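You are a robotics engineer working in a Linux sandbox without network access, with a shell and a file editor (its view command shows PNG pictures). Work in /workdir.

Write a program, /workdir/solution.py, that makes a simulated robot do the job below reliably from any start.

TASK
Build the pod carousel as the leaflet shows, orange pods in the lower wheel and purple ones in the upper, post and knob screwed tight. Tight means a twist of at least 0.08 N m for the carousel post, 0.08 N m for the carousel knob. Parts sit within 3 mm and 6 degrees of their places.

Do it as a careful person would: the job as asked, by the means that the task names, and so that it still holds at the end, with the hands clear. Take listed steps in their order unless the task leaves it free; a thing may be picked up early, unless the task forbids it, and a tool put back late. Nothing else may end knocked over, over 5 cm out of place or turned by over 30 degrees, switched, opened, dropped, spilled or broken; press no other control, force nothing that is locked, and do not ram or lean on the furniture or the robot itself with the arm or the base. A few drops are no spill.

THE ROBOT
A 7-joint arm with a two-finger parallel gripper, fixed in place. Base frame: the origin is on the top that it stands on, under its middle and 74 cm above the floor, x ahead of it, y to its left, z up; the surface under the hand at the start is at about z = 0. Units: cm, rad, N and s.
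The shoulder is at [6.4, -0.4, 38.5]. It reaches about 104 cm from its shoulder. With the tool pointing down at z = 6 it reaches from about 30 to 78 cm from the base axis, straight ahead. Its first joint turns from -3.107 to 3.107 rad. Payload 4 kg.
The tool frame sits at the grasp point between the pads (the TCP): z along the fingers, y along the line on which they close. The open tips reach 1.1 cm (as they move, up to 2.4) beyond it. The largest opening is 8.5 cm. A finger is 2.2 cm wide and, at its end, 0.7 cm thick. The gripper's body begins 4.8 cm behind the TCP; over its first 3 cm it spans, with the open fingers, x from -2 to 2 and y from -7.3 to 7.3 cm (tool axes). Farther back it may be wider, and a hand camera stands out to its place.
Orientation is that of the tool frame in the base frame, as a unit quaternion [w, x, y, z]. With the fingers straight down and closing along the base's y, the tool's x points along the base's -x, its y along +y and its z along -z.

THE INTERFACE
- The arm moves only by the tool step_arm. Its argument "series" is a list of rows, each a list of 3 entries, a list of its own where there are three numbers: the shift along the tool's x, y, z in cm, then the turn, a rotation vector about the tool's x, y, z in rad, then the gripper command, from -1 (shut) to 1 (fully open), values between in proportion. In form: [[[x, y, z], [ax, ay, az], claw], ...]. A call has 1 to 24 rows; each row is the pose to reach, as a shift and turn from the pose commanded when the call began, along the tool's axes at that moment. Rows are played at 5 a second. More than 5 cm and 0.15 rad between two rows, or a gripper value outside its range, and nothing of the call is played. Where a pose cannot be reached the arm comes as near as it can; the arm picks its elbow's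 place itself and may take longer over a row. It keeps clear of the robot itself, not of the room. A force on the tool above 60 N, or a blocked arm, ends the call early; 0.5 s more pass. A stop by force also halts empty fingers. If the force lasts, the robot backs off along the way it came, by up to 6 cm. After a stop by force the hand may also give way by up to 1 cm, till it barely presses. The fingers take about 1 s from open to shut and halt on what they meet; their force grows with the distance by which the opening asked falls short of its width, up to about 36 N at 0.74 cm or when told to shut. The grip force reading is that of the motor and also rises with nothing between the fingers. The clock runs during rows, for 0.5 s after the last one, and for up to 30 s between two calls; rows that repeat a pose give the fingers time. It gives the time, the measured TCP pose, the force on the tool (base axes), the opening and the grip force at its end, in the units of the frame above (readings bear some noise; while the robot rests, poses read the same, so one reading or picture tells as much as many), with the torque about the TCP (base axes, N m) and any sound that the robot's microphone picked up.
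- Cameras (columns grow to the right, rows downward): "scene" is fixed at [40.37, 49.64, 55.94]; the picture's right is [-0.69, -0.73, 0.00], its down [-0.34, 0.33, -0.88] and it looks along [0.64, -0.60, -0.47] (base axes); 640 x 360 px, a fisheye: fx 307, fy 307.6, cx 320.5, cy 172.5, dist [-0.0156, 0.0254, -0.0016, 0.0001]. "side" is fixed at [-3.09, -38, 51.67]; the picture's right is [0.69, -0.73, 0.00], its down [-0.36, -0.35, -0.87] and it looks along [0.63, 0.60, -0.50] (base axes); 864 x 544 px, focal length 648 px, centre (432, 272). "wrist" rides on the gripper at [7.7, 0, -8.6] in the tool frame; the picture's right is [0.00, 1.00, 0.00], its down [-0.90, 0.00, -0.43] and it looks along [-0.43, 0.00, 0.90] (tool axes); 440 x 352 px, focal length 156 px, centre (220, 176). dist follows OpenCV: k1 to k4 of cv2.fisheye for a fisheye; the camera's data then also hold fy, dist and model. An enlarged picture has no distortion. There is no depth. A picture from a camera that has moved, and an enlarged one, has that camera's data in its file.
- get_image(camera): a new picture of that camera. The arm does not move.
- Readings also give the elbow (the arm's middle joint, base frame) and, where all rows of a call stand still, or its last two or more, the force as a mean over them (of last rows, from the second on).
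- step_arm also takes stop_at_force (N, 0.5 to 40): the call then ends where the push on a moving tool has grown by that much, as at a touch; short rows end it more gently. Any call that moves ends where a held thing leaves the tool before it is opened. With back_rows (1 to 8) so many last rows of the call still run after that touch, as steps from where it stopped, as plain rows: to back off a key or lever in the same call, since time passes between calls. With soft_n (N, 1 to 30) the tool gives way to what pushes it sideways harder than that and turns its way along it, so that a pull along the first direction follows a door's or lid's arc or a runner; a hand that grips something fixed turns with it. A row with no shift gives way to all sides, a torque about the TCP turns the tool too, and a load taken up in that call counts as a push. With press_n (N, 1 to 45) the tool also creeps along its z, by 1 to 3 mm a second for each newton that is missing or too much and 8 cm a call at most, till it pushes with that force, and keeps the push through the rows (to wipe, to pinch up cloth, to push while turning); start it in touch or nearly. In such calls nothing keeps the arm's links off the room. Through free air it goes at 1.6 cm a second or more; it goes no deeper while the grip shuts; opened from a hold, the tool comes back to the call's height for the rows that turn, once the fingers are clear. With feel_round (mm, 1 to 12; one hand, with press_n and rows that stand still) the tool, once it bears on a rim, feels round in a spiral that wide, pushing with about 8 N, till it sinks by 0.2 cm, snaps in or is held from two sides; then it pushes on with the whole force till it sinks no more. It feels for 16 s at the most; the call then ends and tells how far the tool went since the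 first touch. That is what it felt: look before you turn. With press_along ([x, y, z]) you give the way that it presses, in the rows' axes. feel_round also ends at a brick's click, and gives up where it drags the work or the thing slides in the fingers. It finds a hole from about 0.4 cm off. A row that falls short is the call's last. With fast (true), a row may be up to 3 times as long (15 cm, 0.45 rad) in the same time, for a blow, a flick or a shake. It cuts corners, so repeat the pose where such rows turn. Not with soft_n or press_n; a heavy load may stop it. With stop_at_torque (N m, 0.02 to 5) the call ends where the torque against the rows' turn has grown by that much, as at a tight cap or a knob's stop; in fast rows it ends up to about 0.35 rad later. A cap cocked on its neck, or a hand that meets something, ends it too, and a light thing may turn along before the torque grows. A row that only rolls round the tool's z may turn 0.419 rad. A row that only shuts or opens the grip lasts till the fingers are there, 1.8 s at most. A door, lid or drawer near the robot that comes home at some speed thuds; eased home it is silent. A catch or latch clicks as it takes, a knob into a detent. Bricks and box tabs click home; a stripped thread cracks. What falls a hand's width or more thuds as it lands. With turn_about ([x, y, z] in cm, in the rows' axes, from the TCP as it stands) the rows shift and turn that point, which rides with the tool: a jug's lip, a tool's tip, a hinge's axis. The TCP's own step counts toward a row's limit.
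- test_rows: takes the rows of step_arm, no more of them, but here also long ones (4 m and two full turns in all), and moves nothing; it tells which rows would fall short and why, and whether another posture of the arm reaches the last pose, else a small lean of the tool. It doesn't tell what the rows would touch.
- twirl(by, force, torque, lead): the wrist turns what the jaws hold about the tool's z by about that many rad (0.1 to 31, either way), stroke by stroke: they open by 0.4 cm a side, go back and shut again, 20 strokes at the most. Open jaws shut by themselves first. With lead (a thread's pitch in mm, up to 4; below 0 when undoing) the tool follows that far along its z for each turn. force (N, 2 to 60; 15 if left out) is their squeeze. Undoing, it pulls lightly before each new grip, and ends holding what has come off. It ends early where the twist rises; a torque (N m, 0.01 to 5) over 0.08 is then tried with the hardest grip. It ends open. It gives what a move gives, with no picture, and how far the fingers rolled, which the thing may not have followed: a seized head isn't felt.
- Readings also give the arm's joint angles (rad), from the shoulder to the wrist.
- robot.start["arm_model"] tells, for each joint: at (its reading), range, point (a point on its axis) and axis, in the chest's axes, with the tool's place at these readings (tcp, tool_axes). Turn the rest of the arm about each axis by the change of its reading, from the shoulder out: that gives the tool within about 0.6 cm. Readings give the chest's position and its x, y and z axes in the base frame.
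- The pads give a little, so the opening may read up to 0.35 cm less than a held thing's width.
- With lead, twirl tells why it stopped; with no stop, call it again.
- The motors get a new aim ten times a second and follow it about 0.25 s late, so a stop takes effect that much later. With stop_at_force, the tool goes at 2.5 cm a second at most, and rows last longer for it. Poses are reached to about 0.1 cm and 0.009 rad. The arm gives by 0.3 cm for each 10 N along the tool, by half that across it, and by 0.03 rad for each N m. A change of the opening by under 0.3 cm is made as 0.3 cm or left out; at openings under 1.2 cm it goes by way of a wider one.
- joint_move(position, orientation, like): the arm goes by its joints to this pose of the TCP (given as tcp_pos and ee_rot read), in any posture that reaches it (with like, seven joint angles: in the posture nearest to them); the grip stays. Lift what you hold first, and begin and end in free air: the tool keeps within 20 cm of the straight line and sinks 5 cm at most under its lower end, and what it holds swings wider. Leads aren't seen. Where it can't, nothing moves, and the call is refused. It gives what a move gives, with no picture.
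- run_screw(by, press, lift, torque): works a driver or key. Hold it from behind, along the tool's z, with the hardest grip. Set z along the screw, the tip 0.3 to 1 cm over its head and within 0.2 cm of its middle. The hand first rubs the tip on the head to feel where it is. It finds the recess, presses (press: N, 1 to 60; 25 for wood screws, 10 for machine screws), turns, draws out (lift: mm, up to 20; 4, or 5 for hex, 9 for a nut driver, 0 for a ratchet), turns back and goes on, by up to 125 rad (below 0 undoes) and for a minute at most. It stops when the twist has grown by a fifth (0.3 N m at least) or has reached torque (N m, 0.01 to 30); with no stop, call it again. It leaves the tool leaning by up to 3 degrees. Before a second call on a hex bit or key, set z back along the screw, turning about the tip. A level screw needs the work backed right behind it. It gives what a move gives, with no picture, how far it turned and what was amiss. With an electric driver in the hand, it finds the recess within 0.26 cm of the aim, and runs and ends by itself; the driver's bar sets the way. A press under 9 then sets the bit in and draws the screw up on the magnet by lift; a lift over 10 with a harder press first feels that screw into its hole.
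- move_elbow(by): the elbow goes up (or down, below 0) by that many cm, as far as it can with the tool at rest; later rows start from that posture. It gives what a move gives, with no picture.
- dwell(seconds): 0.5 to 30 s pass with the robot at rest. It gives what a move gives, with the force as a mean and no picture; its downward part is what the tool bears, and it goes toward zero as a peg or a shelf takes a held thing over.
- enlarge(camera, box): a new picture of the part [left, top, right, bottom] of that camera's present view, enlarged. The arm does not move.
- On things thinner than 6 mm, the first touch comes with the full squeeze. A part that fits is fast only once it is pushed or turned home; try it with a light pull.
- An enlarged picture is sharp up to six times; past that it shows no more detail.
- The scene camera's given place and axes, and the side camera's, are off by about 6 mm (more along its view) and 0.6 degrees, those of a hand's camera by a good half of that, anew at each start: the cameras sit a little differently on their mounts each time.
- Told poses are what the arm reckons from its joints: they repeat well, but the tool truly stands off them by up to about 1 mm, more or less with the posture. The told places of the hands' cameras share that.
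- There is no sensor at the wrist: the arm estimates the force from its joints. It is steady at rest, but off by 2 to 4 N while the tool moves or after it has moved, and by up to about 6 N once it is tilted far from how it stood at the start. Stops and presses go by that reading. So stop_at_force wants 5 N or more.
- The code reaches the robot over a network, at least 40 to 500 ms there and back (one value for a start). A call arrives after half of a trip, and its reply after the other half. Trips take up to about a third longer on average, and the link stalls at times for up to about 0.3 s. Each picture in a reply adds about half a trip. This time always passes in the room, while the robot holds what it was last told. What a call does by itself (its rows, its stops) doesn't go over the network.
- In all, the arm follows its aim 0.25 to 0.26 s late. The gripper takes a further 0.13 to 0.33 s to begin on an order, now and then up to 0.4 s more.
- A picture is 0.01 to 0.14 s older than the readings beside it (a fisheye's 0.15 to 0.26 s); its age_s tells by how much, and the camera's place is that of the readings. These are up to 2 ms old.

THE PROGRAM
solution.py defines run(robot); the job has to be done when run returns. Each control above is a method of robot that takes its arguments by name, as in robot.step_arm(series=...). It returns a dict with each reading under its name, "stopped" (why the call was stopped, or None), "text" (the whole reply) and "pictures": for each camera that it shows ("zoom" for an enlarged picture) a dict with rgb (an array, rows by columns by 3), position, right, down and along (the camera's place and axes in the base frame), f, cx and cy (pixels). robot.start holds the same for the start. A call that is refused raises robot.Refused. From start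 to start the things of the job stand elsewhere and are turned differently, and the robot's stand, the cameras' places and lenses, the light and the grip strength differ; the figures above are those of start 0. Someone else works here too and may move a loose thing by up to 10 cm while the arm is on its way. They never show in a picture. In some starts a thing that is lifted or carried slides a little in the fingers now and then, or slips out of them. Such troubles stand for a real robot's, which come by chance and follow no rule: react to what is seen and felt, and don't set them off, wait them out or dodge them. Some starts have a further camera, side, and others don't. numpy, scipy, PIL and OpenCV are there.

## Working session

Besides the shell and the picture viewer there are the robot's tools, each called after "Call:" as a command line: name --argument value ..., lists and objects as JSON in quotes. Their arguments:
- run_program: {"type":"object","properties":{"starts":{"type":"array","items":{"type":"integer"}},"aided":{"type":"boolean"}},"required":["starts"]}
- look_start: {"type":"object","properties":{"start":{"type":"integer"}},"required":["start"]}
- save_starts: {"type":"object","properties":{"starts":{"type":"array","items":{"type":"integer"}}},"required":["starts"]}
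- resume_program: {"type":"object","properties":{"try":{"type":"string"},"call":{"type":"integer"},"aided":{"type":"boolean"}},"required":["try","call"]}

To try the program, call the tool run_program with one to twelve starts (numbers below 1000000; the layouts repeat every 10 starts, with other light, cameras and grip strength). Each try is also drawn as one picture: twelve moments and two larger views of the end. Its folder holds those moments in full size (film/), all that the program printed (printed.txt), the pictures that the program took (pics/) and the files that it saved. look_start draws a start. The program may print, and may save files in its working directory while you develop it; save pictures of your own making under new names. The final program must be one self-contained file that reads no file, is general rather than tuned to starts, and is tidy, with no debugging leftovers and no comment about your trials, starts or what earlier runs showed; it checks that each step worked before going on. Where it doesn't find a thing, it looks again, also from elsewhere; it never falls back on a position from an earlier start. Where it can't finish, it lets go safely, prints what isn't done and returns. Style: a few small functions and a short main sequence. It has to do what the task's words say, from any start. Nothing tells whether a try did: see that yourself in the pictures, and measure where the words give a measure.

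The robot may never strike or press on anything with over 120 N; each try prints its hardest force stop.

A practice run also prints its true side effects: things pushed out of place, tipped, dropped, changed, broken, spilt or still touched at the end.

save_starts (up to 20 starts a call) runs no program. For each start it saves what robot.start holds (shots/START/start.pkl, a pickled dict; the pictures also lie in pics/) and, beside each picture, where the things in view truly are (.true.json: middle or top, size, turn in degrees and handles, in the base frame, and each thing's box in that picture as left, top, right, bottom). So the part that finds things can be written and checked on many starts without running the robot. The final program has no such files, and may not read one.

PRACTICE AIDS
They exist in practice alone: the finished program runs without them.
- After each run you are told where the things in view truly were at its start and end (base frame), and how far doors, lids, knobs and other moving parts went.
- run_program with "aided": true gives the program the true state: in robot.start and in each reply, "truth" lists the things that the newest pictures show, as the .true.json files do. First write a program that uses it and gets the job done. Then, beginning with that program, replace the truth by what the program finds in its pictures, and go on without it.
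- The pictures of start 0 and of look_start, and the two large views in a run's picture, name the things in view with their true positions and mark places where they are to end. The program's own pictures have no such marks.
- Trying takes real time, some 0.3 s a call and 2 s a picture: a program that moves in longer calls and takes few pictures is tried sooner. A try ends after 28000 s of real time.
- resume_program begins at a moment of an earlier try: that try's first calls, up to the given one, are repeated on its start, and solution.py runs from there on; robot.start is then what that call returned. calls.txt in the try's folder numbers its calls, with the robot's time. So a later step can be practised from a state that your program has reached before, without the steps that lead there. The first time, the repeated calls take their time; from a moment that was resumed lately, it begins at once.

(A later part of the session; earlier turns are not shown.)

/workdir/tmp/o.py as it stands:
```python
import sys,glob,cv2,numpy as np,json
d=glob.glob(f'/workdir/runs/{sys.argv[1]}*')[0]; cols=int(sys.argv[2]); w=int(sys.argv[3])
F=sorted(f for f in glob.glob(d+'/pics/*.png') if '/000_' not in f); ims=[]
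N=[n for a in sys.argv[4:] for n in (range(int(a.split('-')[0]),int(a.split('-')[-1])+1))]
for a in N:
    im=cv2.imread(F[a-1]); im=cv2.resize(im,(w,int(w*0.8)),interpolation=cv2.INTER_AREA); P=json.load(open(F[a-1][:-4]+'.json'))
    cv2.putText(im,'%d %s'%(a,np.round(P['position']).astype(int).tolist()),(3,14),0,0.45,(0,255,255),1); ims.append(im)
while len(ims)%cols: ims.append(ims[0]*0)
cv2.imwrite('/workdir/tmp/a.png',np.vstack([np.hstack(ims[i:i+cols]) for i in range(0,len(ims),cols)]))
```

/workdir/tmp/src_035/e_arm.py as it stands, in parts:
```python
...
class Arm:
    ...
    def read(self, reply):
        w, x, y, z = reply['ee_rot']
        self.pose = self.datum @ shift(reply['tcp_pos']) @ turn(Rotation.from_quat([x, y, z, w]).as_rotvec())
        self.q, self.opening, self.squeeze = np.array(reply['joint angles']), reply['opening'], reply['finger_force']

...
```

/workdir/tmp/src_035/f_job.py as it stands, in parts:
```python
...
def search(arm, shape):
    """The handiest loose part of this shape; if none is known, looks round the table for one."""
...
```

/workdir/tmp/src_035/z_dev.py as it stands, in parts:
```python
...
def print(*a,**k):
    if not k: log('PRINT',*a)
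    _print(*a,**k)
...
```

View /workdir/tmp/a.png

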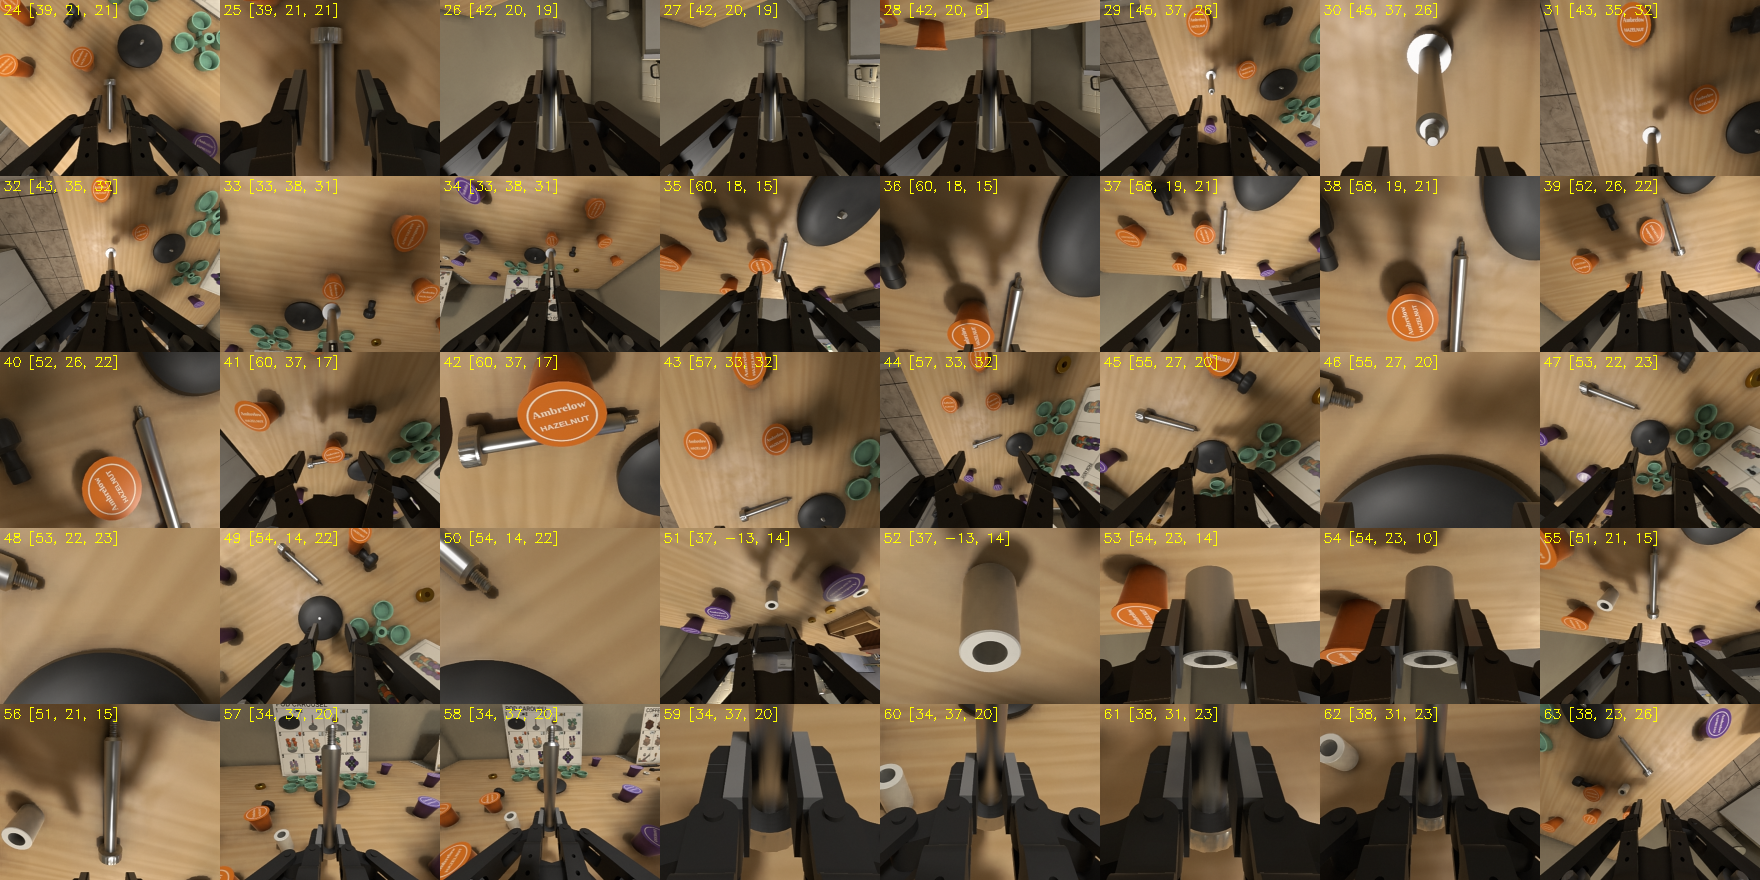

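```bash
cd /workdir; python - <<'EOF'
import glob,re
for f in sorted(glob.glob('/workdir/runs/0[23]*/trace.txt')):
    L=open(f).read().split('\n')
    for i,l in enumerate(L):
        if 'PRINT' in l and 'left the fingers' in l and 'pod' not in l:
            before=[x for x in L[max(0,i-14):i] if re.search(r' \. ',x)][-2:]; after=[x for x in L[i:i+25] if re.search(r' \. ',x)][:1]
            inj=any('INJECT' in x for x in L[max(0,i-14):i])
            if inj: continue
            g=lambda x:re.search(r'(\. \w+).* p \[(.*?)\].* o (\S+) g (\S+) ?(.{0,45})',x)
            print(f[14:-10],l.split('again: the ')[1][:6],' | '.join('%s z%s o%s g%s %s'%(g(x)[1],g(x)[2].split()[-1],g(x)[3],g(x)[4],g(x)[5][:40]) for x in before+after))
EOF
python tmp/o.py 035_start231 8 220 64-95
```

```text
020_start100 wheel  . step_ z6.16 o2.73 g0.8  | . step_ z6.79 o0.0 g21.3 stopped in row 1: the held thing left th | . joint z22.93 o0.0 g21.5 
020_start105 post l . step_ z17.81 o1.41 g24.9  | . joint z17.91 o0.0 g19.5 the held thing left the tool; the comman | . joint z22.98 o0.0 g19.5 
020_start109 wheel  . step_ z6.18 o2.81 g0.2  | . step_ z6.57 o0.0 g29.8 stopped in row 1: the held thing left th | . joint z23.1 o0.0 g30.4 
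022_start111 knob l . joint z11.75 o3.35 g39.5  | . step_ z24.01 o0.0 g11.1 stopped in row 5: the held thing left th | . joint z23.08 o0.0 g29.4 
022_start111 knob l . joint z7.95 o3.35 g39.8  | . joint z7.88 o0.0 g28.0 the held thing left the tool; the comman | . joint z22.89 o0.0 g32.0 
022_start115 knob l . step_ z5.9 o3.36 g24.6  | . joint z5.5 o0.0 g20.4 the held thing left the tool; the comman | . joint z22.89 o0.0 g20.1 
022_start115 knob l . step_ z5.93 o3.36 g25.0  | . joint z5.83 o0.0 g15.4 the held thing left the tool; the comman | . joint z5.88 o0.0 g18.4 the held thing left the tool; the comman
022_start116 post l . step_ z12.94 o1.4 g32.1  | . step_ z20.19 o0.0 g25.4 stopped in row 3: the held thing left th | . joint z20.15 o0.0 g25.9 the held thing left the tool; the comman
022_start116 wheel  . step_ z6.27 o2.81 g0.0  | . step_ z7. o0.0 g21.6 stopped in row 1: the held thing left th | . joint z23.23 o0.0 g21.3 
022_start117 knob l . joint z8. o3.37 g30.2  | . joint z7.49 o0.0 g23.0 the held thing left the tool; the comman | . joint z22.97 o0.0 g22.3 
022_start117 knob l . joint z11.79 o3.37 g30.3  | . step_ z24.08 o0.0 g1.3 stopped in row 5: the held thing left th | . joint z23.07 o0.0 g24.0 
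022_start121 sleeve . joint z9.23 o2.41 g24.1  | . joint z10.59 o0.0 g19.5 the held thing left the tool; the comman | . joint z26.33 o0.0 g19.9 
023_start124 knob l . step_ z7.32 o3.36 g4.2  | . joint z11.54 o0.0 g17.9 the held thing left the tool; the comman | . joint z19.38 o0.0 g18.3 
023_start129 bearin . step_ z5.3 o3.64 g0.7  | . joint z5.27 o0.0 g20.0 the held thing left the tool; the comman | . joint z26.48 o0.0 g19.9 
023_start133 wheel  . step_ z6.26 o2.81 g24.7  | . step_ z19.96 o0.0 g20.0 stopped in row 5: the held thing left th | . joint z20.94 o0.0 g20.6 
025_start163 wheel  . step_ z6.13 o2.81 g22.1  | . step_ z21.06 o0.0 g17.9 stopped in row 6: the held thing left th | . joint z22.89 o0.0 g17.9 
026_start150 wheel  . step_ z3.63 o2.81 g29.6  | . step_ z6.12 o0.0 g11.5 stopped in row 1: the held thing left th | . joint z6.1 o0.0 g24.4 the held thing left the tool; the comman
026_start154 post l . step_ z5.34 o1.4 g41.6  | . step_ z19.73 o0.0 g32.6 stopped in row 5: the held thing left th | . joint z26.28 o0.0 g31.9 
026_start158 sleeve . joint z9.35 o2.48 g31.0  | . joint z10.28 o0.0 g25.2 the held thing left the tool; the comman | . joint z26.39 o0.0 g25.0 
033_start101 post l . joint z13.91 o1.4 g23.5  | . joint z17.59 o0.0 g18.9 the held thing left the tool; the comman | . joint z21.71 o0.0 g19.3 
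033_start101 wheel  . step_ z8.17 o2.72 g0.9  | . joint z8.17 o0.0 g19.4 the held thing left the tool; the comman | . joint z26.59 o0.0 g19.7 
033_start210 post l . joint z13.85 o1.35 g20.5  | . joint z20.6 o0.0 g17.3 the held thing left the tool; the comman | . joint z26.36 o0.0 g16.9 
033_start212 post l . step_ z5.69 o1.4 g40.1  | . step_ z23.99 o0.0 g30.7 stopped in row 7: the held thing left th | . joint z26.34 o0.0 g30.2 
034_start101 wheel  . step_ z6.23 o2.72 g1.1  | . step_ z6.86 o0.0 g18.1 stopped in row 1: the held thing left th | . joint z22.91 o0.0 g18.1 
034_start106 post l . step_ z5.29 o1.4 g0.1  | . step_ z5.9 o0.0 g17.3 stopped in row 1: the held thing left th | . joint z26.32 o0.0 g17.3 
034_start167 post l . step_ z5.19 o1.4 g30.0  | . step_ z11.97 o0.0 g22.5 stopped in row 3: the held thing left th | . joint z19.49 o0.0 g22.6 
```

View /workdir/tmp/a.png

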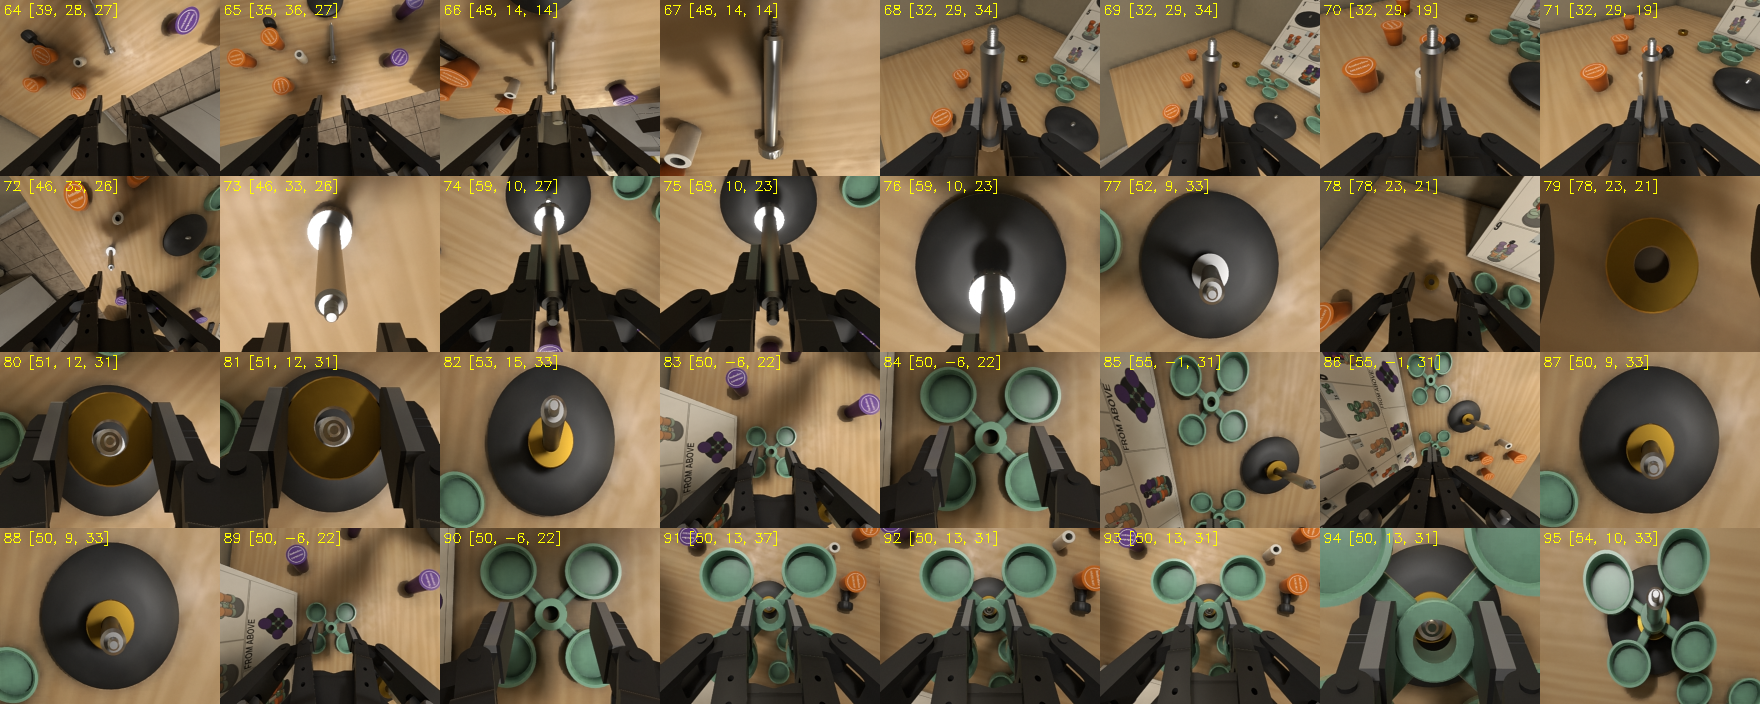

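```bash
cd /workdir; cat > solution.py <<'EOF'
def run(robot):
    print(robot.start['text'][:700])
EOF
sed -n '74,81p;95,108p' runs/035_start231/calls.txt | tr '\n' ';'
```

```text
74 195.2 s enlarge;75 197.8 s step_arm;76 200.3 s step_arm;77 202.4 s step_arm;78 203.5 s step_arm;79 205.1 s step_arm;80 206.5 s joint_move;81 206.9 s enlarge;95 245.1 s get_image;96 246.3 s enlarge;97 254.8 s joint_move;98 256.9 s step_arm;99 257.3 s get_image;100 259.2 s enlarge;101 263.8 s step_arm;102 268.3 s step_arm;103 270.9 s step_arm;104 275.2 s step_arm;105 278.1 s step_arm;106 279.6 s step_arm;107 281.6 s joint_move;108 282.0 s enlarge;
```

Call:
resume_program --try "035_start231" --call 104

```text
start 231: the program ran to its end; ended at 275 s after 0 calls; force stops 1, the hardest at 60 N; side effects: car hazelnut is still touched; picture: runs/036_start231/film.png
truly, at the start (base frame, cm): carousel foot middle [51.3, 12.0, 1.4], turned -141.0 degrees; brass bearing middle [78.1, 23.0, 0.6], turned -4.0 degrees; spacer sleeve middle [26.1, -8.9, 2.2], turned -101.0 degrees; pod wheel middle [67.2, 11.3, 1.2], turned -90.0 degrees; hazelnut coffee pod middle [80.3, 44.6, 2.2], turned -35.0 degrees; hazelnut coffee pod middle [47.6, 26.4, 2.2], turned -31.0 degrees; hazelnut coffee pod middle [47.4, 42.7, 2.2], turned -48.0 degrees; hazelnut coffee pod middle [62.1, 42.2, 2.2], turned 44.0 degrees; pod wheel middle [50.9, -5.0, 1.2], turned -90.0 degrees; espresso coffee pod middle [22.8, 19.1, 2.2], turned 87.0 degrees; espresso coffee pod middle [27.1, 3.2, 2.2], turned -122.0 degrees; espresso coffee pod middle [44.5, -23.1, 2.2], turned 160.0 degrees; espresso coffee pod middle [26.1, -20.2, 2.2], turned 141.0 degrees; carousel post middle [36.3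, 21.4, 1.1], turned 175.0 degrees; carousel knob middle [60.5, 29.4, 1.5], turned 136.0 degrees
truly, at the end (base frame, cm): carousel foot middle [51.3, 12.0, 1.4], turned -141.0 degrees; brass bearing middle [78.1, 23.0, 0.6], turned -4.0 degrees; spacer sleeve middle [26.1, -8.9, 2.2], turned -101.0 degrees; pod wheel middle [67.2, 11.3, 1.2], turned -90.0 degrees; hazelnut coffee pod middle [80.3, 44.6, 2.2], turned -35.0 degrees; hazelnut coffee pod middle [56.6, 32.7, 2.2], turned -24.0 degrees; hazelnut coffee pod middle [47.4, 42.7, 2.2], turned -48.0 degrees; hazelnut coffee pod middle [62.1, 42.2, 2.2], turned 44.0 degrees; pod wheel middle [50.9, -5.0, 1.2], turned -90.0 degrees; espresso coffee pod middle [22.8, 19.1, 2.2], turned 87.0 degrees; espresso coffee pod middle [27.1, 3.2, 2.2], turned -122.0 degrees; espresso coffee pod middle [44.5, -23.1, 2.2], turned 160.0 degrees; espresso coffee pod middle [26.1, -20.2, 2.2], turned 141.0 degrees; carousel post middle [44.3, 24.4, 1.1], turned -127.0 degrees; carousel knob middle [60.5, 29.4, 1.5], turned 136.0 degrees; carousel leaflet middle [72.5, -10.3, 13.3], turned -135.0 degrees
time: 275.2
tcp_pos: [53.58, 30.53, 3.08]
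ee_rot: [0.027, 0.922, 0.381, -0.06]
contact_force: [0.2, -3.6, 5.6]
torque: [0.06, 0.06, -0.11]
opening: 0.0
finger_force: 33.9
joint angles: [0.578, 1.143, -0.012, 1.213, 0.051, 0.915, 0.166]
elbow: [38.3, 20.49, 55.99]
joints allow a turn about the tool's z of: [3.84, -3.491]
chest position: [0.02, -0.01, 38.49]
chest axes: [[1.0, 0.0, 0.0001], [0.0, 1.0, 0.0001], [-0.0001, -0.0001, 1.0]]
stops so far: 1, the hardest at 60 N
```

Call:
resume_program --try "035_start231" --call 103

```text
start 231: the program ran to its end; ended at 271 s after 0 calls; force stops 1, the hardest at 60 N; side effects: car post is still touched; picture: runs/037_start231/film.png
truly, at the start (base frame, cm): carousel foot middle [51.3, 12.0, 1.4], turned -141.0 degrees; brass bearing middle [78.1, 23.0, 0.6], turned -4.0 degrees; spacer sleeve middle [26.1, -8.9, 2.2], turned -101.0 degrees; pod wheel middle [67.2, 11.3, 1.2], turned -90.0 degrees; hazelnut coffee pod middle [80.3, 44.6, 2.2], turned -35.0 degrees; hazelnut coffee pod middle [47.6, 26.4, 2.2], turned -31.0 degrees; hazelnut coffee pod middle [47.4, 42.7, 2.2], turned -48.0 degrees; hazelnut coffee pod middle [62.1, 42.2, 2.2], turned 44.0 degrees; pod wheel middle [50.9, -5.0, 1.2], turned -90.0 degrees; espresso coffee pod middle [22.8, 19.1, 2.2], turned 87.0 degrees; espresso coffee pod middle [27.1, 3.2, 2.2], turned -122.0 degrees; espresso coffee pod middle [44.5, -23.1, 2.2], turned 160.0 degrees; espresso coffee pod middle [26.1, -20.2, 2.2], turned 141.0 degrees; carousel post middle [36.3, 21.4, 1.1], turned 175.0 degrees; carousel knob middle [60.5, 29.4, 1.5], turned 136.0 degrees
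truly, at the end (base frame, cm): carousel foot middle [51.3, 12.0, 1.4], turned -141.0 degrees; brass bearing middle [78.1, 23.0, 0.6], turned -4.0 degrees; spacer sleeve middle [26.1, -8.9, 2.2], turned -101.0 degrees; pod wheel middle [67.2, 11.3, 1.2], turned -90.0 degrees; hazelnut coffee pod middle [80.3, 44.6, 2.2], turned -35.0 degrees; hazelnut coffee pod middle [50.8, 27.2, 2.2], turned -26.0 degrees; hazelnut coffee pod middle [47.4, 42.7, 2.2], turned -48.0 degrees; hazelnut coffee pod middle [62.1, 42.2, 2.2], turned 44.0 degrees; pod wheel middle [50.9, -5.0, 1.2], turned -90.0 degrees; espresso coffee pod middle [22.8, 19.1, 2.2], turned 87.0 degrees; espresso coffee pod middle [27.1, 3.2, 2.2], turned -122.0 degrees; espresso coffee pod middle [44.5, -23.1, 2.2], turned 160.0 degrees; espresso coffee pod middle [26.1, -20.2, 2.2], turned 141.0 degrees; carousel post middle [44.3, 24.4, 1.1], turned -127.0 degrees; carousel knob middle [60.5, 29.4, 1.5], turned 136.0 degrees; carousel leaflet middle [72.5, -10.3, 13.3], turned -135.0 degrees
time: 270.9
tcp_pos: [47.64, 24.43, 3.71]
ee_rot: [0.031, 0.922, 0.381, -0.061]
contact_force: [0.8, -1.7, -0.7]
mean force: [2.85, -1.82, 11.21]
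torque: [0.05, 0.19, -0.05]
opening: 0.0
finger_force: 33.8
joint angles: [0.553, 1.007, -0.002, 1.573, 0.068, 0.695, 0.175]
elbow: [36.52, 18.3, 60.99]
joints allow a turn about the tool's z of: [4.189, -3.665]
chest position: [0.02, -0.01, 38.49]
chest axes: [[1.0, 0.0, 0.0], [0.0, 1.0, 0.0], [0.0, 0.0, 1.0]]
stops so far: 1, the hardest at 60 N
stopped in row 1: the force on the tool passed its limit at 60 N (the readings are from after the stop); the commanded pose is now the measured one
```

Call:
resume_program --try "035_start231" --call 79

```text
start 231: the program ran to its end; ended at 205 s after 0 calls; force stops 0; side effects: car post is still touched; picture: runs/038_start231/film.png
truly, at the start (base frame, cm): carousel foot middle [51.3, 12.0, 1.4], turned -141.0 degrees; brass bearing middle [78.1, 23.0, 0.6], turned -4.0 degrees; spacer sleeve middle [26.1, -8.9, 2.2], turned -101.0 degrees; pod wheel middle [67.2, 11.3, 1.2], turned -90.0 degrees; hazelnut coffee pod middle [80.3, 44.6, 2.2], turned -35.0 degrees; hazelnut coffee pod middle [47.6, 26.4, 2.2], turned -31.0 degrees; hazelnut coffee pod middle [47.4, 42.7, 2.2], turned -48.0 degrees; hazelnut coffee pod middle [62.1, 42.2, 2.2], turned 44.0 degrees; pod wheel middle [50.9, -5.0, 1.2], turned -90.0 degrees; espresso coffee pod middle [22.8, 19.1, 2.2], turned 87.0 degrees; espresso coffee pod middle [27.1, 3.2, 2.2], turned -122.0 degrees; espresso coffee pod middle [44.5, -23.1, 2.2], turned 160.0 degrees; espresso coffee pod middle [26.1, -20.2, 2.2], turned 141.0 degrees; carousel post middle [36.3, 21.4, 1.1], turned 175.0 degrees; carousel knob middle [60.5, 29.4, 1.5], turned 136.0 degrees
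truly, at the end (base frame, cm): carousel foot middle [51.3, 12.0, 1.4], turned -141.0 degrees; brass bearing middle [78.1, 23.0, 0.6], turned -4.0 degrees; spacer sleeve middle [26.1, -8.9, 2.2], turned -101.0 degrees; pod wheel middle [67.2, 11.3, 1.2], turned -90.0 degrees; hazelnut coffee pod middle [80.3, 44.6, 2.2], turned -35.0 degrees; hazelnut coffee pod middle [47.6, 26.4, 2.2], turned -31.0 degrees; hazelnut coffee pod middle [47.4, 42.7, 2.2], turned -48.0 degrees; hazelnut coffee pod middle [62.1, 42.2, 2.2], turned 44.0 degrees; pod wheel middle [50.9, -5.0, 1.2], turned -90.0 degrees; espresso coffee pod middle [22.8, 19.1, 2.2], turned 87.0 degrees; espresso coffee pod middle [27.1, 3.2, 2.2], turned -122.0 degrees; espresso coffee pod middle [44.5, -23.1, 2.2], turned 160.0 degrees; espresso coffee pod middle [26.1, -20.2, 2.2], turned 141.0 degrees; carousel post middle [39.8, 32.6, 12.0], turned -82.0 degrees; carousel knob middle [60.5, 29.4, 1.5], turned 136.0 degrees
time: 205.1
tcp_pos: [39.52, 32.43, 20.03]
ee_rot: [0.0, 0.935, 0.355, -0.001]
contact_force: [0.3, -1.9, -1.9]
torque: [0.2, 0.12, 0.04]
opening: 0.55
finger_force: 40.8
joint angles: [0.749, 0.614, -0.024, 1.73, 0.021, 0.801, -0.058]
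elbow: [24.1, 16.09, 72.89]
joints allow a turn about the tool's z of: [4.014, -4.014]
chest position: [0.02, -0.01, 38.49]
chest axes: [[1.0, 0.0, 0.0], [0.0, 1.0, 0.0], [0.0, 0.0, 1.0]]
```

```bash
cd /workdir; cp tmp/final_035.py solution.py; python - <<'EOF'
L=[l.split() for l in open('/workdir/runs/035_start239/calls.txt')]
out=[];p=0;pt=0
for n,t,_,k in L:
    t=float(t)
    if k in('get_image','enlarge'): p+=1; out.append(f'[{p}]')
    else: out.append(f'{n}{k[0]}{t-pt:.0f}')
    pt=t
print(' '.join(out[120:420]))
EOF
python tmp/o.py 035_start239 8 220 46-93
```

```text
121s1 122s1 [42] [43] 125s2 126s2 127s2 128s1 129s1 130j2 [44] 132s4 [45] [46] 135s1 136s1 137s1 138t71 139t55 140s1 141s1 142s2 143s2 144s1 145t12 146s1 147s1 148j2 149j2 [47] 151j4 152j3 153s1 [48] [49] 156s2 157s2 158s2 159s1 160j3 161s2 162j2 163s1 [50] [51] 166s2 167s5 168s4 169s2 170s1 171s2 172j2 [52] 174j4 175s1 [53] [54] 178s2 179s2 180s2 181s1 182s1 183j2 184s1 185j2 186s2 [55] [56] 189s1 190s5 191s3 192s2 193s1 194s2 195j2 [57] 197j3 198j2 199s2 [58] [59] 202s2 203s2 204s2 205s1 206s2 207j2 208j2 209j2 210s1 [60] [61] 213s1 214s1 215s2 216s1 217s1 218j2 [62] 220j4 221s1 [63] [64] 224s2 225s2 226s2 227s1 228s1 229j2 230s1 [65] [66] 233s1 234s1 235s1 236s2 237s1 238j2 [67] 240j3 241j2 242s1 [68] [69] 245s2 246s2 247s2 248s1 249s2 250s1 251j2 [70] [71] 254j3 [72] 256j2 [73] 258j3 [74] [75] 261s2 262s2 263s1 264s1 265s1 266j2 267j2 268s1 [76] [77] 271s1 272s1 273s1 274s2 275s1 276j3 [78] 278j8 279s1 [79] [80] 282j6 283j5 [81] [82] 286j3 287s1 288s1 [83] [84] 291j10 292s1 [85] [86] 295j10 296s1 [87] [88] 299j10 300s1 [89] [90] 303j10 304s1 [91] [92] 307j10 308s1 [93] [94] 311j7 312j5 [95] [96] 315j3 316s1 317s2 [97] [98] 320s2 321j9 322s1 323s1 [99] [100] 326j10 327s1 [101] [102] 330j10 331s1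 [103] [104] 334s2 335s3 336s6 337s1 338s1 339s1 340s1 341j3 [105] [106] 344j8 [107] [108] 347j3 [109] [110] 350j5 [111] [112] 353j6 354s2 [113] [114] 357s2 358s3 359s2 360s1 361s1 362s1 363s2 364j2 365j2 366j2 [115] 368s5 [116] [117] 371s1 372s1 373s1 374s1 375s1 376s1 377j2 [118] 379j2 [119] 381j4 382s1 383s1 [120] [121] 386s2 387s2 388s2 389s1 390s2 391j3 392s1 [122] [123] 395s1 396s5 397s1 398s2 399s2 400s2 401j2 [124] 403j7 404s2 [125] [126] 407s2 408s2 409s2 410s1 411s2 412j2 [127] [128] 415s4 416s2 417j2 [129] [130] 420s4
```

View /workdir/tmp/a.png

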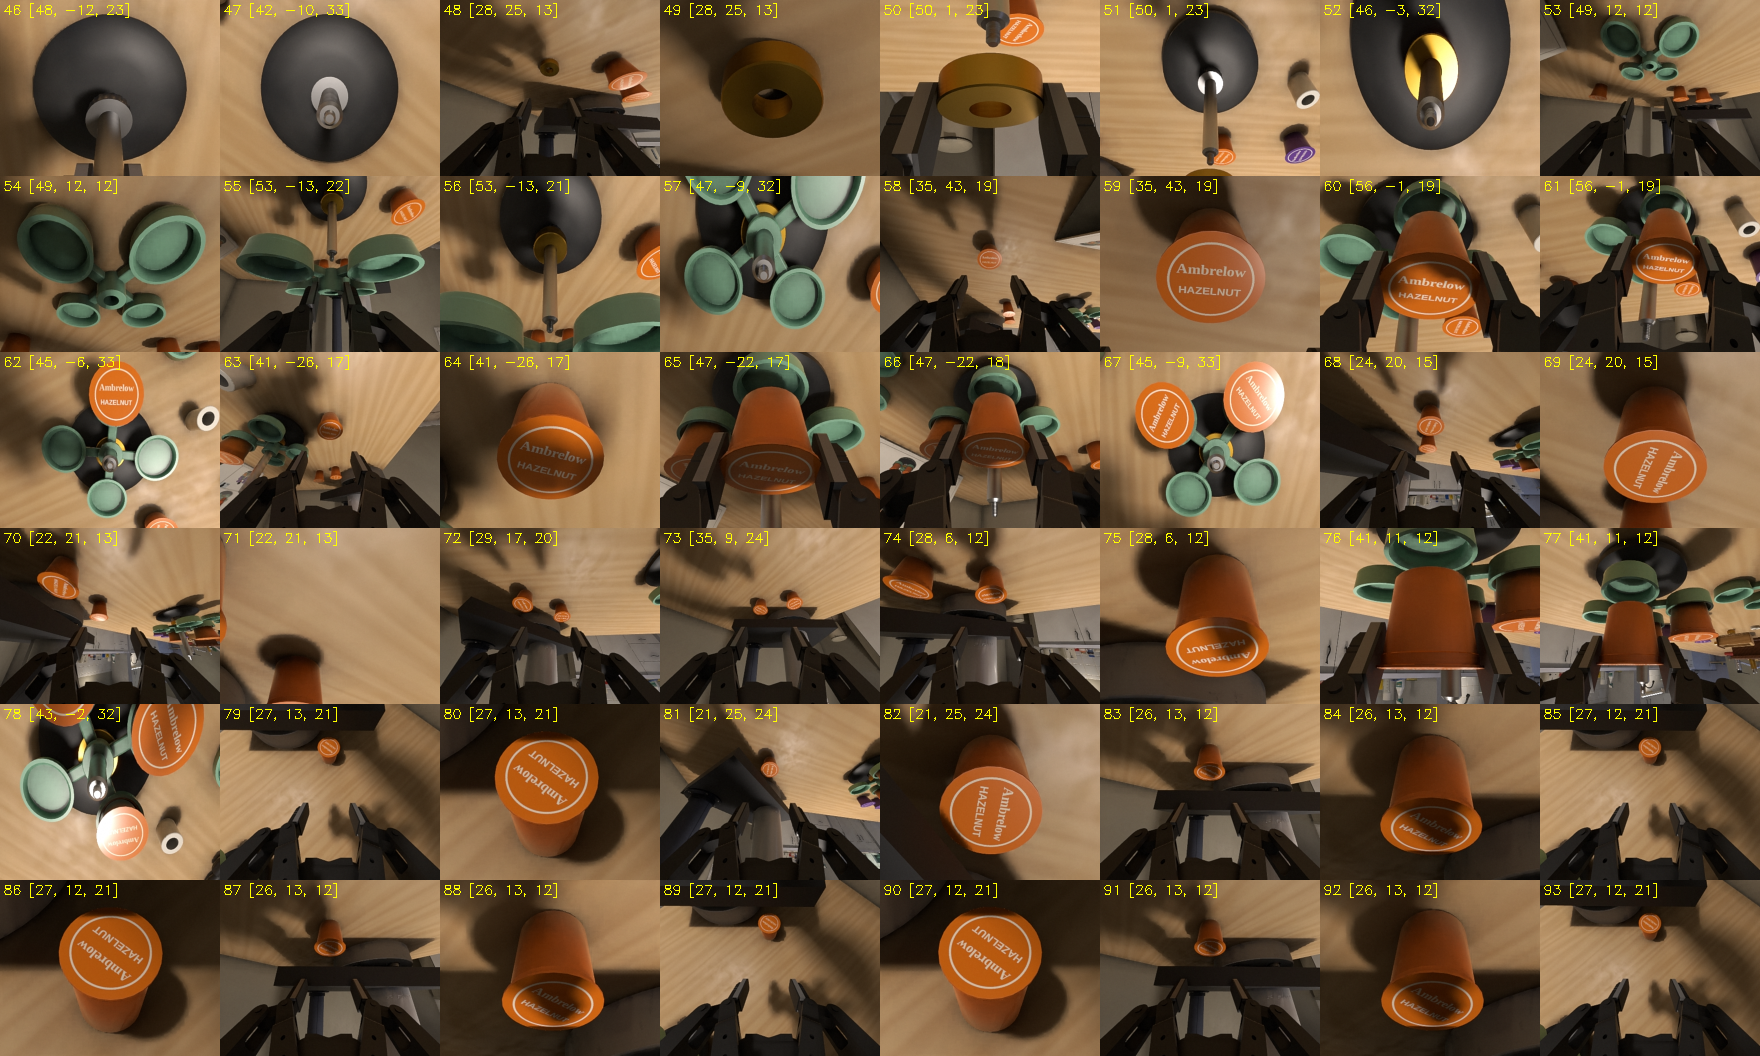

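```bash
cd /workdir; cmp solution.py tmp/final_035.py && echo same; wc -l solution.py src/*; ls; ls tries 2>/dev/null | tail -15
```

```text
same
  1767 solution.py
   283 src/a_geom.py
   138 src/b_see.py
   160 src/c_find.py
   194 src/d_room.py
   256 src/e_arm.py
   736 src/f_job.py
   136 src/z_dev.py
  3670 total
build.py
dev.py
ds.py
dv.py
lib.py
lib0.py
mont.py
pics
rel.py
runs
shots
sl.py
solution.py
src
st.py
start0
sub.py
tmp
v.py
```

```bash
cd /workdir; cat src/e_arm*; 
```

```text
# ---------------------------------------------------------------- moving and looking

GLARE = np.log(185)
SLIDES = [(0, 0), (0.6, 0), (-0.6, 0), (0, 0.65), (0, -0.65)]


class Arm:
    """The robot, with the pose it was last told and the part it holds.

    mount: the camera's true pose in its told one. datum: the robot's frame in one whose z is 0 on the table.
    failed: poses that have led to nothing. setbacks: how often a step has gone wrong with this part in the hand.
    """

    def __init__(self, robot, room):
        self.robot, self.room, self.held, self.claw = robot, room, None, 1.0
        self.failed, self.setbacks, self.surveyed = [], 0, False
        self.mount = self.datum = np.eye(4)
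        self.read(robot.start)
        self.aim = self.pose

    def read(self, reply):
        w, x, y, z = reply['ee_rot']
        self.pose = self.datum @ shift(reply['tcp_pos']) @ turn(Rotation.from_quat([x, y, z, w]).as_rotvec())
        self.q, self.opening, self.squeeze = np.array(reply['joint angles']), reply['opening'], reply['finger_force']

    def finish(self, reply, goal):
        """Takes in the reply to a move; tells whether the goal was reached."""
        self.read(reply)
        arrived = not reply['stopped'] and close(goal, self.pose, 0.7, 0.05)
        self.aim = goal if arrived else self.pose
        slack = self.squeeze < 3 and self.opening < 4.25 * (self.claw + 1) + 0.1
        if self.held and ('left the tool' in reply['text'] or slack or self.opening < self.held.shape.grip_over[1] - 0.55):
            self.lose()
        return arrived

    def lose(self):
        part, self.held = self.load[0], None
        self.room.note_fall(part)
        raise Retry(f'the {part.shape.name} left the fingers')

    @property
    def load(self):
        return [Thing(self.held.shape, self.pose @ self.held.pose)] if self.held else []

    def body(self):
        """Points on the hand and on what it holds, wherever that may slide to, in the tool's frame."""
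        hand = hand_points(round(self.opening, 1))
        if not self.held:
            return hand
        slides = up(tip(self.opening) - 0.5) @ turn(Y, [-0.3, 0, 0.3]) @ up(1.1 - tip(self.opening))
        holds = self.held.pose @ up([0, -3] if self.held.shape is POST else [0])
        return np.vstack([hand, carry(slides[:, None] @ holds, self.held.shape.hull[::2]).reshape(-1, 3)])

    def line(self, goal, force=None, step=3.0):
        """Moves straight to a pose, stopping at a touch if a force is given; tells whether it got there."""
        start, way = self.aim, inv(self.aim) @ goal
        count = int(max(norm(place_of(way)) / step, norm(rotvec(way)) / 0.12)) + 1
        shares = np.arange(1, count + 1)[:24] / count
        rows = [[(place_of(way) * share).tolist(), (rotvec(way) * share).tolist(), self.claw] for share in shares]
        reply = self.robot.step_arm(series=rows, **({'stop_at_force': force} if force else {}))
        arrived = self.finish(reply, start @ shift(rows[-1][0]) @ turn(rows[-1][1]))
        if "on the row's line" in reply['text']:
            share = place_of(inv(start) @ self.pose) @ place_of(way) / (norm(place_of(way)) ** 2 + 1e-9)
            self.aim = start @ shift(place_of(way) * share) @ turn(rotvec(way) * share)
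        return arrived and (count <= 24 or self.line(goal, force, step))

    def grip(self, opening):
        claw, self.claw = self.claw, float(np.clip(opening / 4.25 - 1, -1, 1))
        if claw != self.claw:
            self.finish(self.robot.step_arm(series=[[[0, 0, 0], [0, 0, 0], self.claw]] * 2), self.aim)

    def swing(self, q, halvings=3):
        """Goes to a posture by the joints, in shorter moves if a long one is refused."""
        pose = tool_at(q)
        x, y, z, w = Rotation.from_matrix(pose[:3, :3]).as_quat().tolist()
        position = place_of(inv(self.datum) @ pose).tolist()
        try:
            reply = self.robot.joint_move(position=position, orientation=[w, x, y, z], like=q.tolist())
        except self.robot.Refused:
            if abs(q - self.q).max() > 0.25 and halvings:
                for posture in ((self.q + q) / 2, q):
                    self.swing(posture, halvings - 1)
            elif not self.line(pose):
                raise Retry('the arm found no way') from None
        else:
            if not self.finish(reply, pose) and reply['stopped']:
                raise Retry(f'the arm was stopped on its way ({reply["stopped"]})')

    def routes(self, goal):
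        """Ways to a pose, the low and direct ones first: each is where to rise to and the postures to go by from there."""
        ends = []
        for level in range(0, 50, 2):
            start, end = lifted(self.aim, level), joints(lifted(goal, level))
            posture = self.q if start is self.aim else np.unwrap([self.q, joints(start)], axis=0)[1]
            if not ends or abs(np.subtract(ends[-1][1:], [posture, end])).max() > 0.01:
                ends.append((start, posture, end))
                if self.held and (way := straight_chain(posture, end)) is not None:
                    yield start, way
                yield start, chain(posture, end)
        x, y, z, yaw, lean = np.random.default_rng(0).uniform([-25, -25, 20, -4, -0.6], [25, 25, 42, 4, 0.9], (250, 5)).T
        tools = shift(self.room.stack[0].middle + np.transpose([x, y, z])) @ pointing(yaw, lean)
        vias = joints(tools[strain(tools, 0) < 2])
        for via in sorted(vias, key=lambda via: norm(via - ends[0][1]) + norm(via - ends[0][2])):
            for start, posture, end in ends[len(ends) // 3::len(ends) // 2 + 1]:
                yield start, np.vstack([chain(posture, via), chain(via, end)[1:]])

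    def route(self, goal):
        """The first way to a pose that clears everything, else the one that comes least near to things."""
        relief, body, options = self.room.relief(), self.body(), []
        for start, way in self.routes(goal):
            danger = relief.danger(carry(tool_at(np.linspace(way[:-1], way[1:], 9)[1:].reshape(-1, 7)[:-1]), body))
            options.append((danger, start, way[1:]))
            if not danger:
                break
        return min(options, key=lambda option: option[0])[1:]

    def travel(self, goal):
        """Goes to a pose: up, across and down. A load is looked at before it goes down, and goes down gently."""
        self.failed.append(goal)
        if not close(self.aim, goal):
            start, postures = self.route(goal)
            if start is not self.aim:
                self.line(start)
            for q in postures:
                self.swing(q)
        above, gently = self.aim, self.held and not close(self.aim, goal, 3)
        if gently and self.check_hold() > 1:
            self.failed.pop()
            raise Retry(f'the {self.held.shape.name} slid in the fingers')
        if not close(above, goal, 0.01, 0.001) and not self.line(goal, 10 if gently else None):
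            self.line(above)
            raise Retry('the arm fell short')
        self.failed.pop()

    def carry_to(self, goal):
        """Travels with a load; if the goal is high up, keeps the load low until it is close by."""
        relief, body, back = self.room.relief(), self.body(), place_of(self.aim - goal) * [1, 1, 0]
        rise = carry(goal, body)[:, 2].min() - 6
        if rise > 4 and self.aim[2, 3] < goal[2, 3] - 4:
            for distance, angle in product((14, 17, 20, 24), (0, 25, -25, 50, -50)):
                stop = shift(carry(turn(Z, angle * DEG), [back])[0] * distance / (norm(back) + 0.1) - rise * Z) @ goal
                if distance < norm(back) - 3 and strain(stop[None], rise) < 2 and not relief.danger(carry(stop, body)):
                    self.travel(stop)
                    break
        self.travel(goal)

    def picture(self, frame=None):
        reply = self.robot.enlarge(camera='wrist', box=frame) if frame else self.robot.get_image(camera='wrist')
        return View(reply['pictures']['zoom' if frame else 'wrist'], self.pose, self.opening, self.mount, self.datum)

    def zoom(self, things, margin=1.2):
        """An enlarged picture of these things."""
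        points = carry(inv(self.pose @ LENS @ self.mount), np.vstack(pieces_of(things)))
        size = np.array([WIDE, HIGH])
        pixels = (size / 2 + FOCAL * points[:, :2] / np.maximum(points[:, 2:], 1)).clip(0, size)
        low, high = pixels.min(0), pixels.max(0)
        half = size / 2 * np.clip(((high - low + 2 * margin * FOCAL / norm(points.mean(0))) / size).max(), 1 / 6, 0.99)
        centre = np.clip((low + high) / 2, half, size - half)
        return self.picture([*(centre - half).tolist(), *(centre + half).tolist()])

    def possible_holds(self, margin, moves):
        """Looks at the held part; returns poses that it may have, with their scores.

        It may sit as believed, or have made one of the moves (a swing and two slides), which has to match better.
        """
        def score(seen, axes, slack):
            edges = fit(view, [seen], slack, axes=axes) * min(visible_edges(view, [seen])[2] / 0.8, 1)
            mask, swung = view.paint(seen.pieces), norm(seen.pose[:3, 2] - believed.pose[:3, 2])
            doubt = 0.04 * min(norm(seen.middle - believed.middle), 1) + np.interp(swung, [0, 0.1, 0.4, 0.8], doubts)
            return edges - (foreign & mask).sum() / (mask.sum() + 1) - doubt

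        shape, believed, view = self.held.shape, self.load[0], self.zoom(self.load, margin)
        pod, axis, spin = shape in PODS, self.held.pose[:3, 2], 0.015 * (shape is WHEEL)
        own = binary_fill_holes(widen(tints(view, self.room.wood)[shape.colour] > 0.4, 3))
        foreign = pod & ~own & ~view.hand_mask() & (view.image[..., 0] < GLARE)
        doubts = (0, 0.04, 0.04, 0.04) if pod else (0, 0.03, 0.03, 0.12)
        axes = self.pose @ turn(Y, np.arctan2(axis[0], axis[2]))
        pinch = believed.point(shape.height) if pod else carry(self.pose, [(tip(self.opening) - 1.1) * Z])[0]
        pivot = shift(pinch - place_of(axes)) @ axes
        still, shifted = Thing(shape, believed.pose), Thing(shape, believed.pose)
        options = [(score(still, axes, [0.03, 0.03, 0.03, 0, 0.003, spin]) + 0.08, believed),
                   (score(shifted, axes, [0.1, 0.07, 0.1, 0, 0.003, spin]) + 0.01, shifted)]
        for swing, sideways, along in moves:
            move = pivot @ turn(Y, swing) @ shift([sideways, 0, along]) @ inv(pivot)
            seen = Thing(shape, move @ believed.pose)
            if score(seen, move @ axes, [0.2, 0.04 + 0.06 * pod, 0.25, 0.04 * pod, 0.06, 2 * spin]) > 0.15:
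                options.append((score(seen, move @ axes, [0.06, 0.02, 0.06, 0.015 * pod, 0.02, spin]), seen))
        return options

    def check_hold(self):
        """Measures how the held part sits in the fingers now; returns how far it has moved there."""
        believed, reach = self.load[0], self.held.shape.height // 3
        options = self.possible_holds(1.8, [(swing, *slide) for swing in (0, 0.2, -0.2) for slide in SLIDES])
        if max(score for score, _ in options) < 0.5:
            options += self.possible_holds(3.5, box(np.linspace(-1.75, 1.75, 15), [0], 0.9 * np.arange(-reach, reach + 1)))
        seen = max(options, key=lambda option: option[0])[1]
        self.held.pose = inv(self.pose) @ seen.pose
        return norm(carry(seen.pose - believed.pose, seen.shape.hull), axis=1).max()

    def effort(self, tools):
        """The cost of going to these poses: low for staying, high where the arm has failed before."""
        def near(pose, distance, angle):
            return (norm(place_of(tools - pose), axis=1) < distance) & (norm((tools - pose)[:, :3, :3], axis=(1, 2)) < angle)

        way = norm((joints(tools) - self.q) * [1, 1, 1, 1, 1, 1, 0.5], axis=-1)
        return 0.25 * way + 2.5 * ~near(self.aim, 1.1, 0.11) + sum(4 * near(pose, 2, 0.4) for pose in self.failed)

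    def look_at(self, point, eyes, distances=(21, 26, 32)):
        """Brings the camera safely over a point, on another side than the eyes used so far, and adds it to these."""
        options = box(np.arange(0, 360, 20) * DEG, np.array([0, 25, 50, -25]) * DEG, distances, np.array([-10, 8]) * DEG)
        yaw, lean, distance, inward = options.T
        aims = place_of(LENS) + distance[:, None] * (np.outer(np.cos(inward), Z) - np.outer(np.sin(inward), X))
        tools = shift(point) @ pointing(yaw, lean) @ shift(-aims)
        slant = (place_of(tools @ LENS) - point) / distance[:, None]
        cost = strain(tools, 0) + self.effort(tools) + 0.08 * distance + 4 * (1 - slant[:, 2])
        cost += sum(8 * behind(place_of(tools @ LENS), point * [1, 1, 0] + z * Z, [PLATE]) for z in (1, 3, 5))
        for eye in eyes:
            cost += 6 * (slant @ (eye - point) / norm(eye - point) > 0.95)
        if self.held:
            cost += 2 * (inward > 0)
        relief, body = self.room.relief(), self.body()
        for tool in tools[np.argsort(cost)[:np.isfinite(cost).sum()]]:
            if not relief.danger(carry(tool, body) - 1.5 * Z):
                self.travel(tool)
                eyes.append(place_of(tool @ LENS))
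                return True
        return False


def close(pose, other, distance=1.2, angle=0.15):
    way = inv(pose) @ other
    return norm(place_of(way)) < distance and norm(rotvec(way)) < angle


def lifted(pose, level):
    """The pose raised straight up toward a level, as far as the arm can follow."""
    for rise in np.arange(level - pose[2, 3], 0.5, -2):
        if np.isfinite(strain(pose[None], rise)[0]):
            return up(rise) @ pose
    return pose


def chain(start, end):
    """Postures from one to another, with the joints turning evenly."""
    return np.linspace(start, end, int(abs(end - start)[:6].max() / 0.8) + 2)


def straight_chain(start, end):
    """Postures from one to another that keep the tool on a straight line, if there are such."""
    tools = tool_at(np.linspace(start, end, int((abs(end - start) * [2, 2, 2, 2, 2, 2, 1]).max()) + 2))
    tools[:, :3, 3] = np.linspace(*place_of(tools[[0, -1]]), len(tools))
    way = np.vstack([start, joints(tools[1:])])
    if np.isfinite(strain(tools[1:], 0)).all() and abs(np.diff(way, axis=0)).max() < 1.2:
        return way
```

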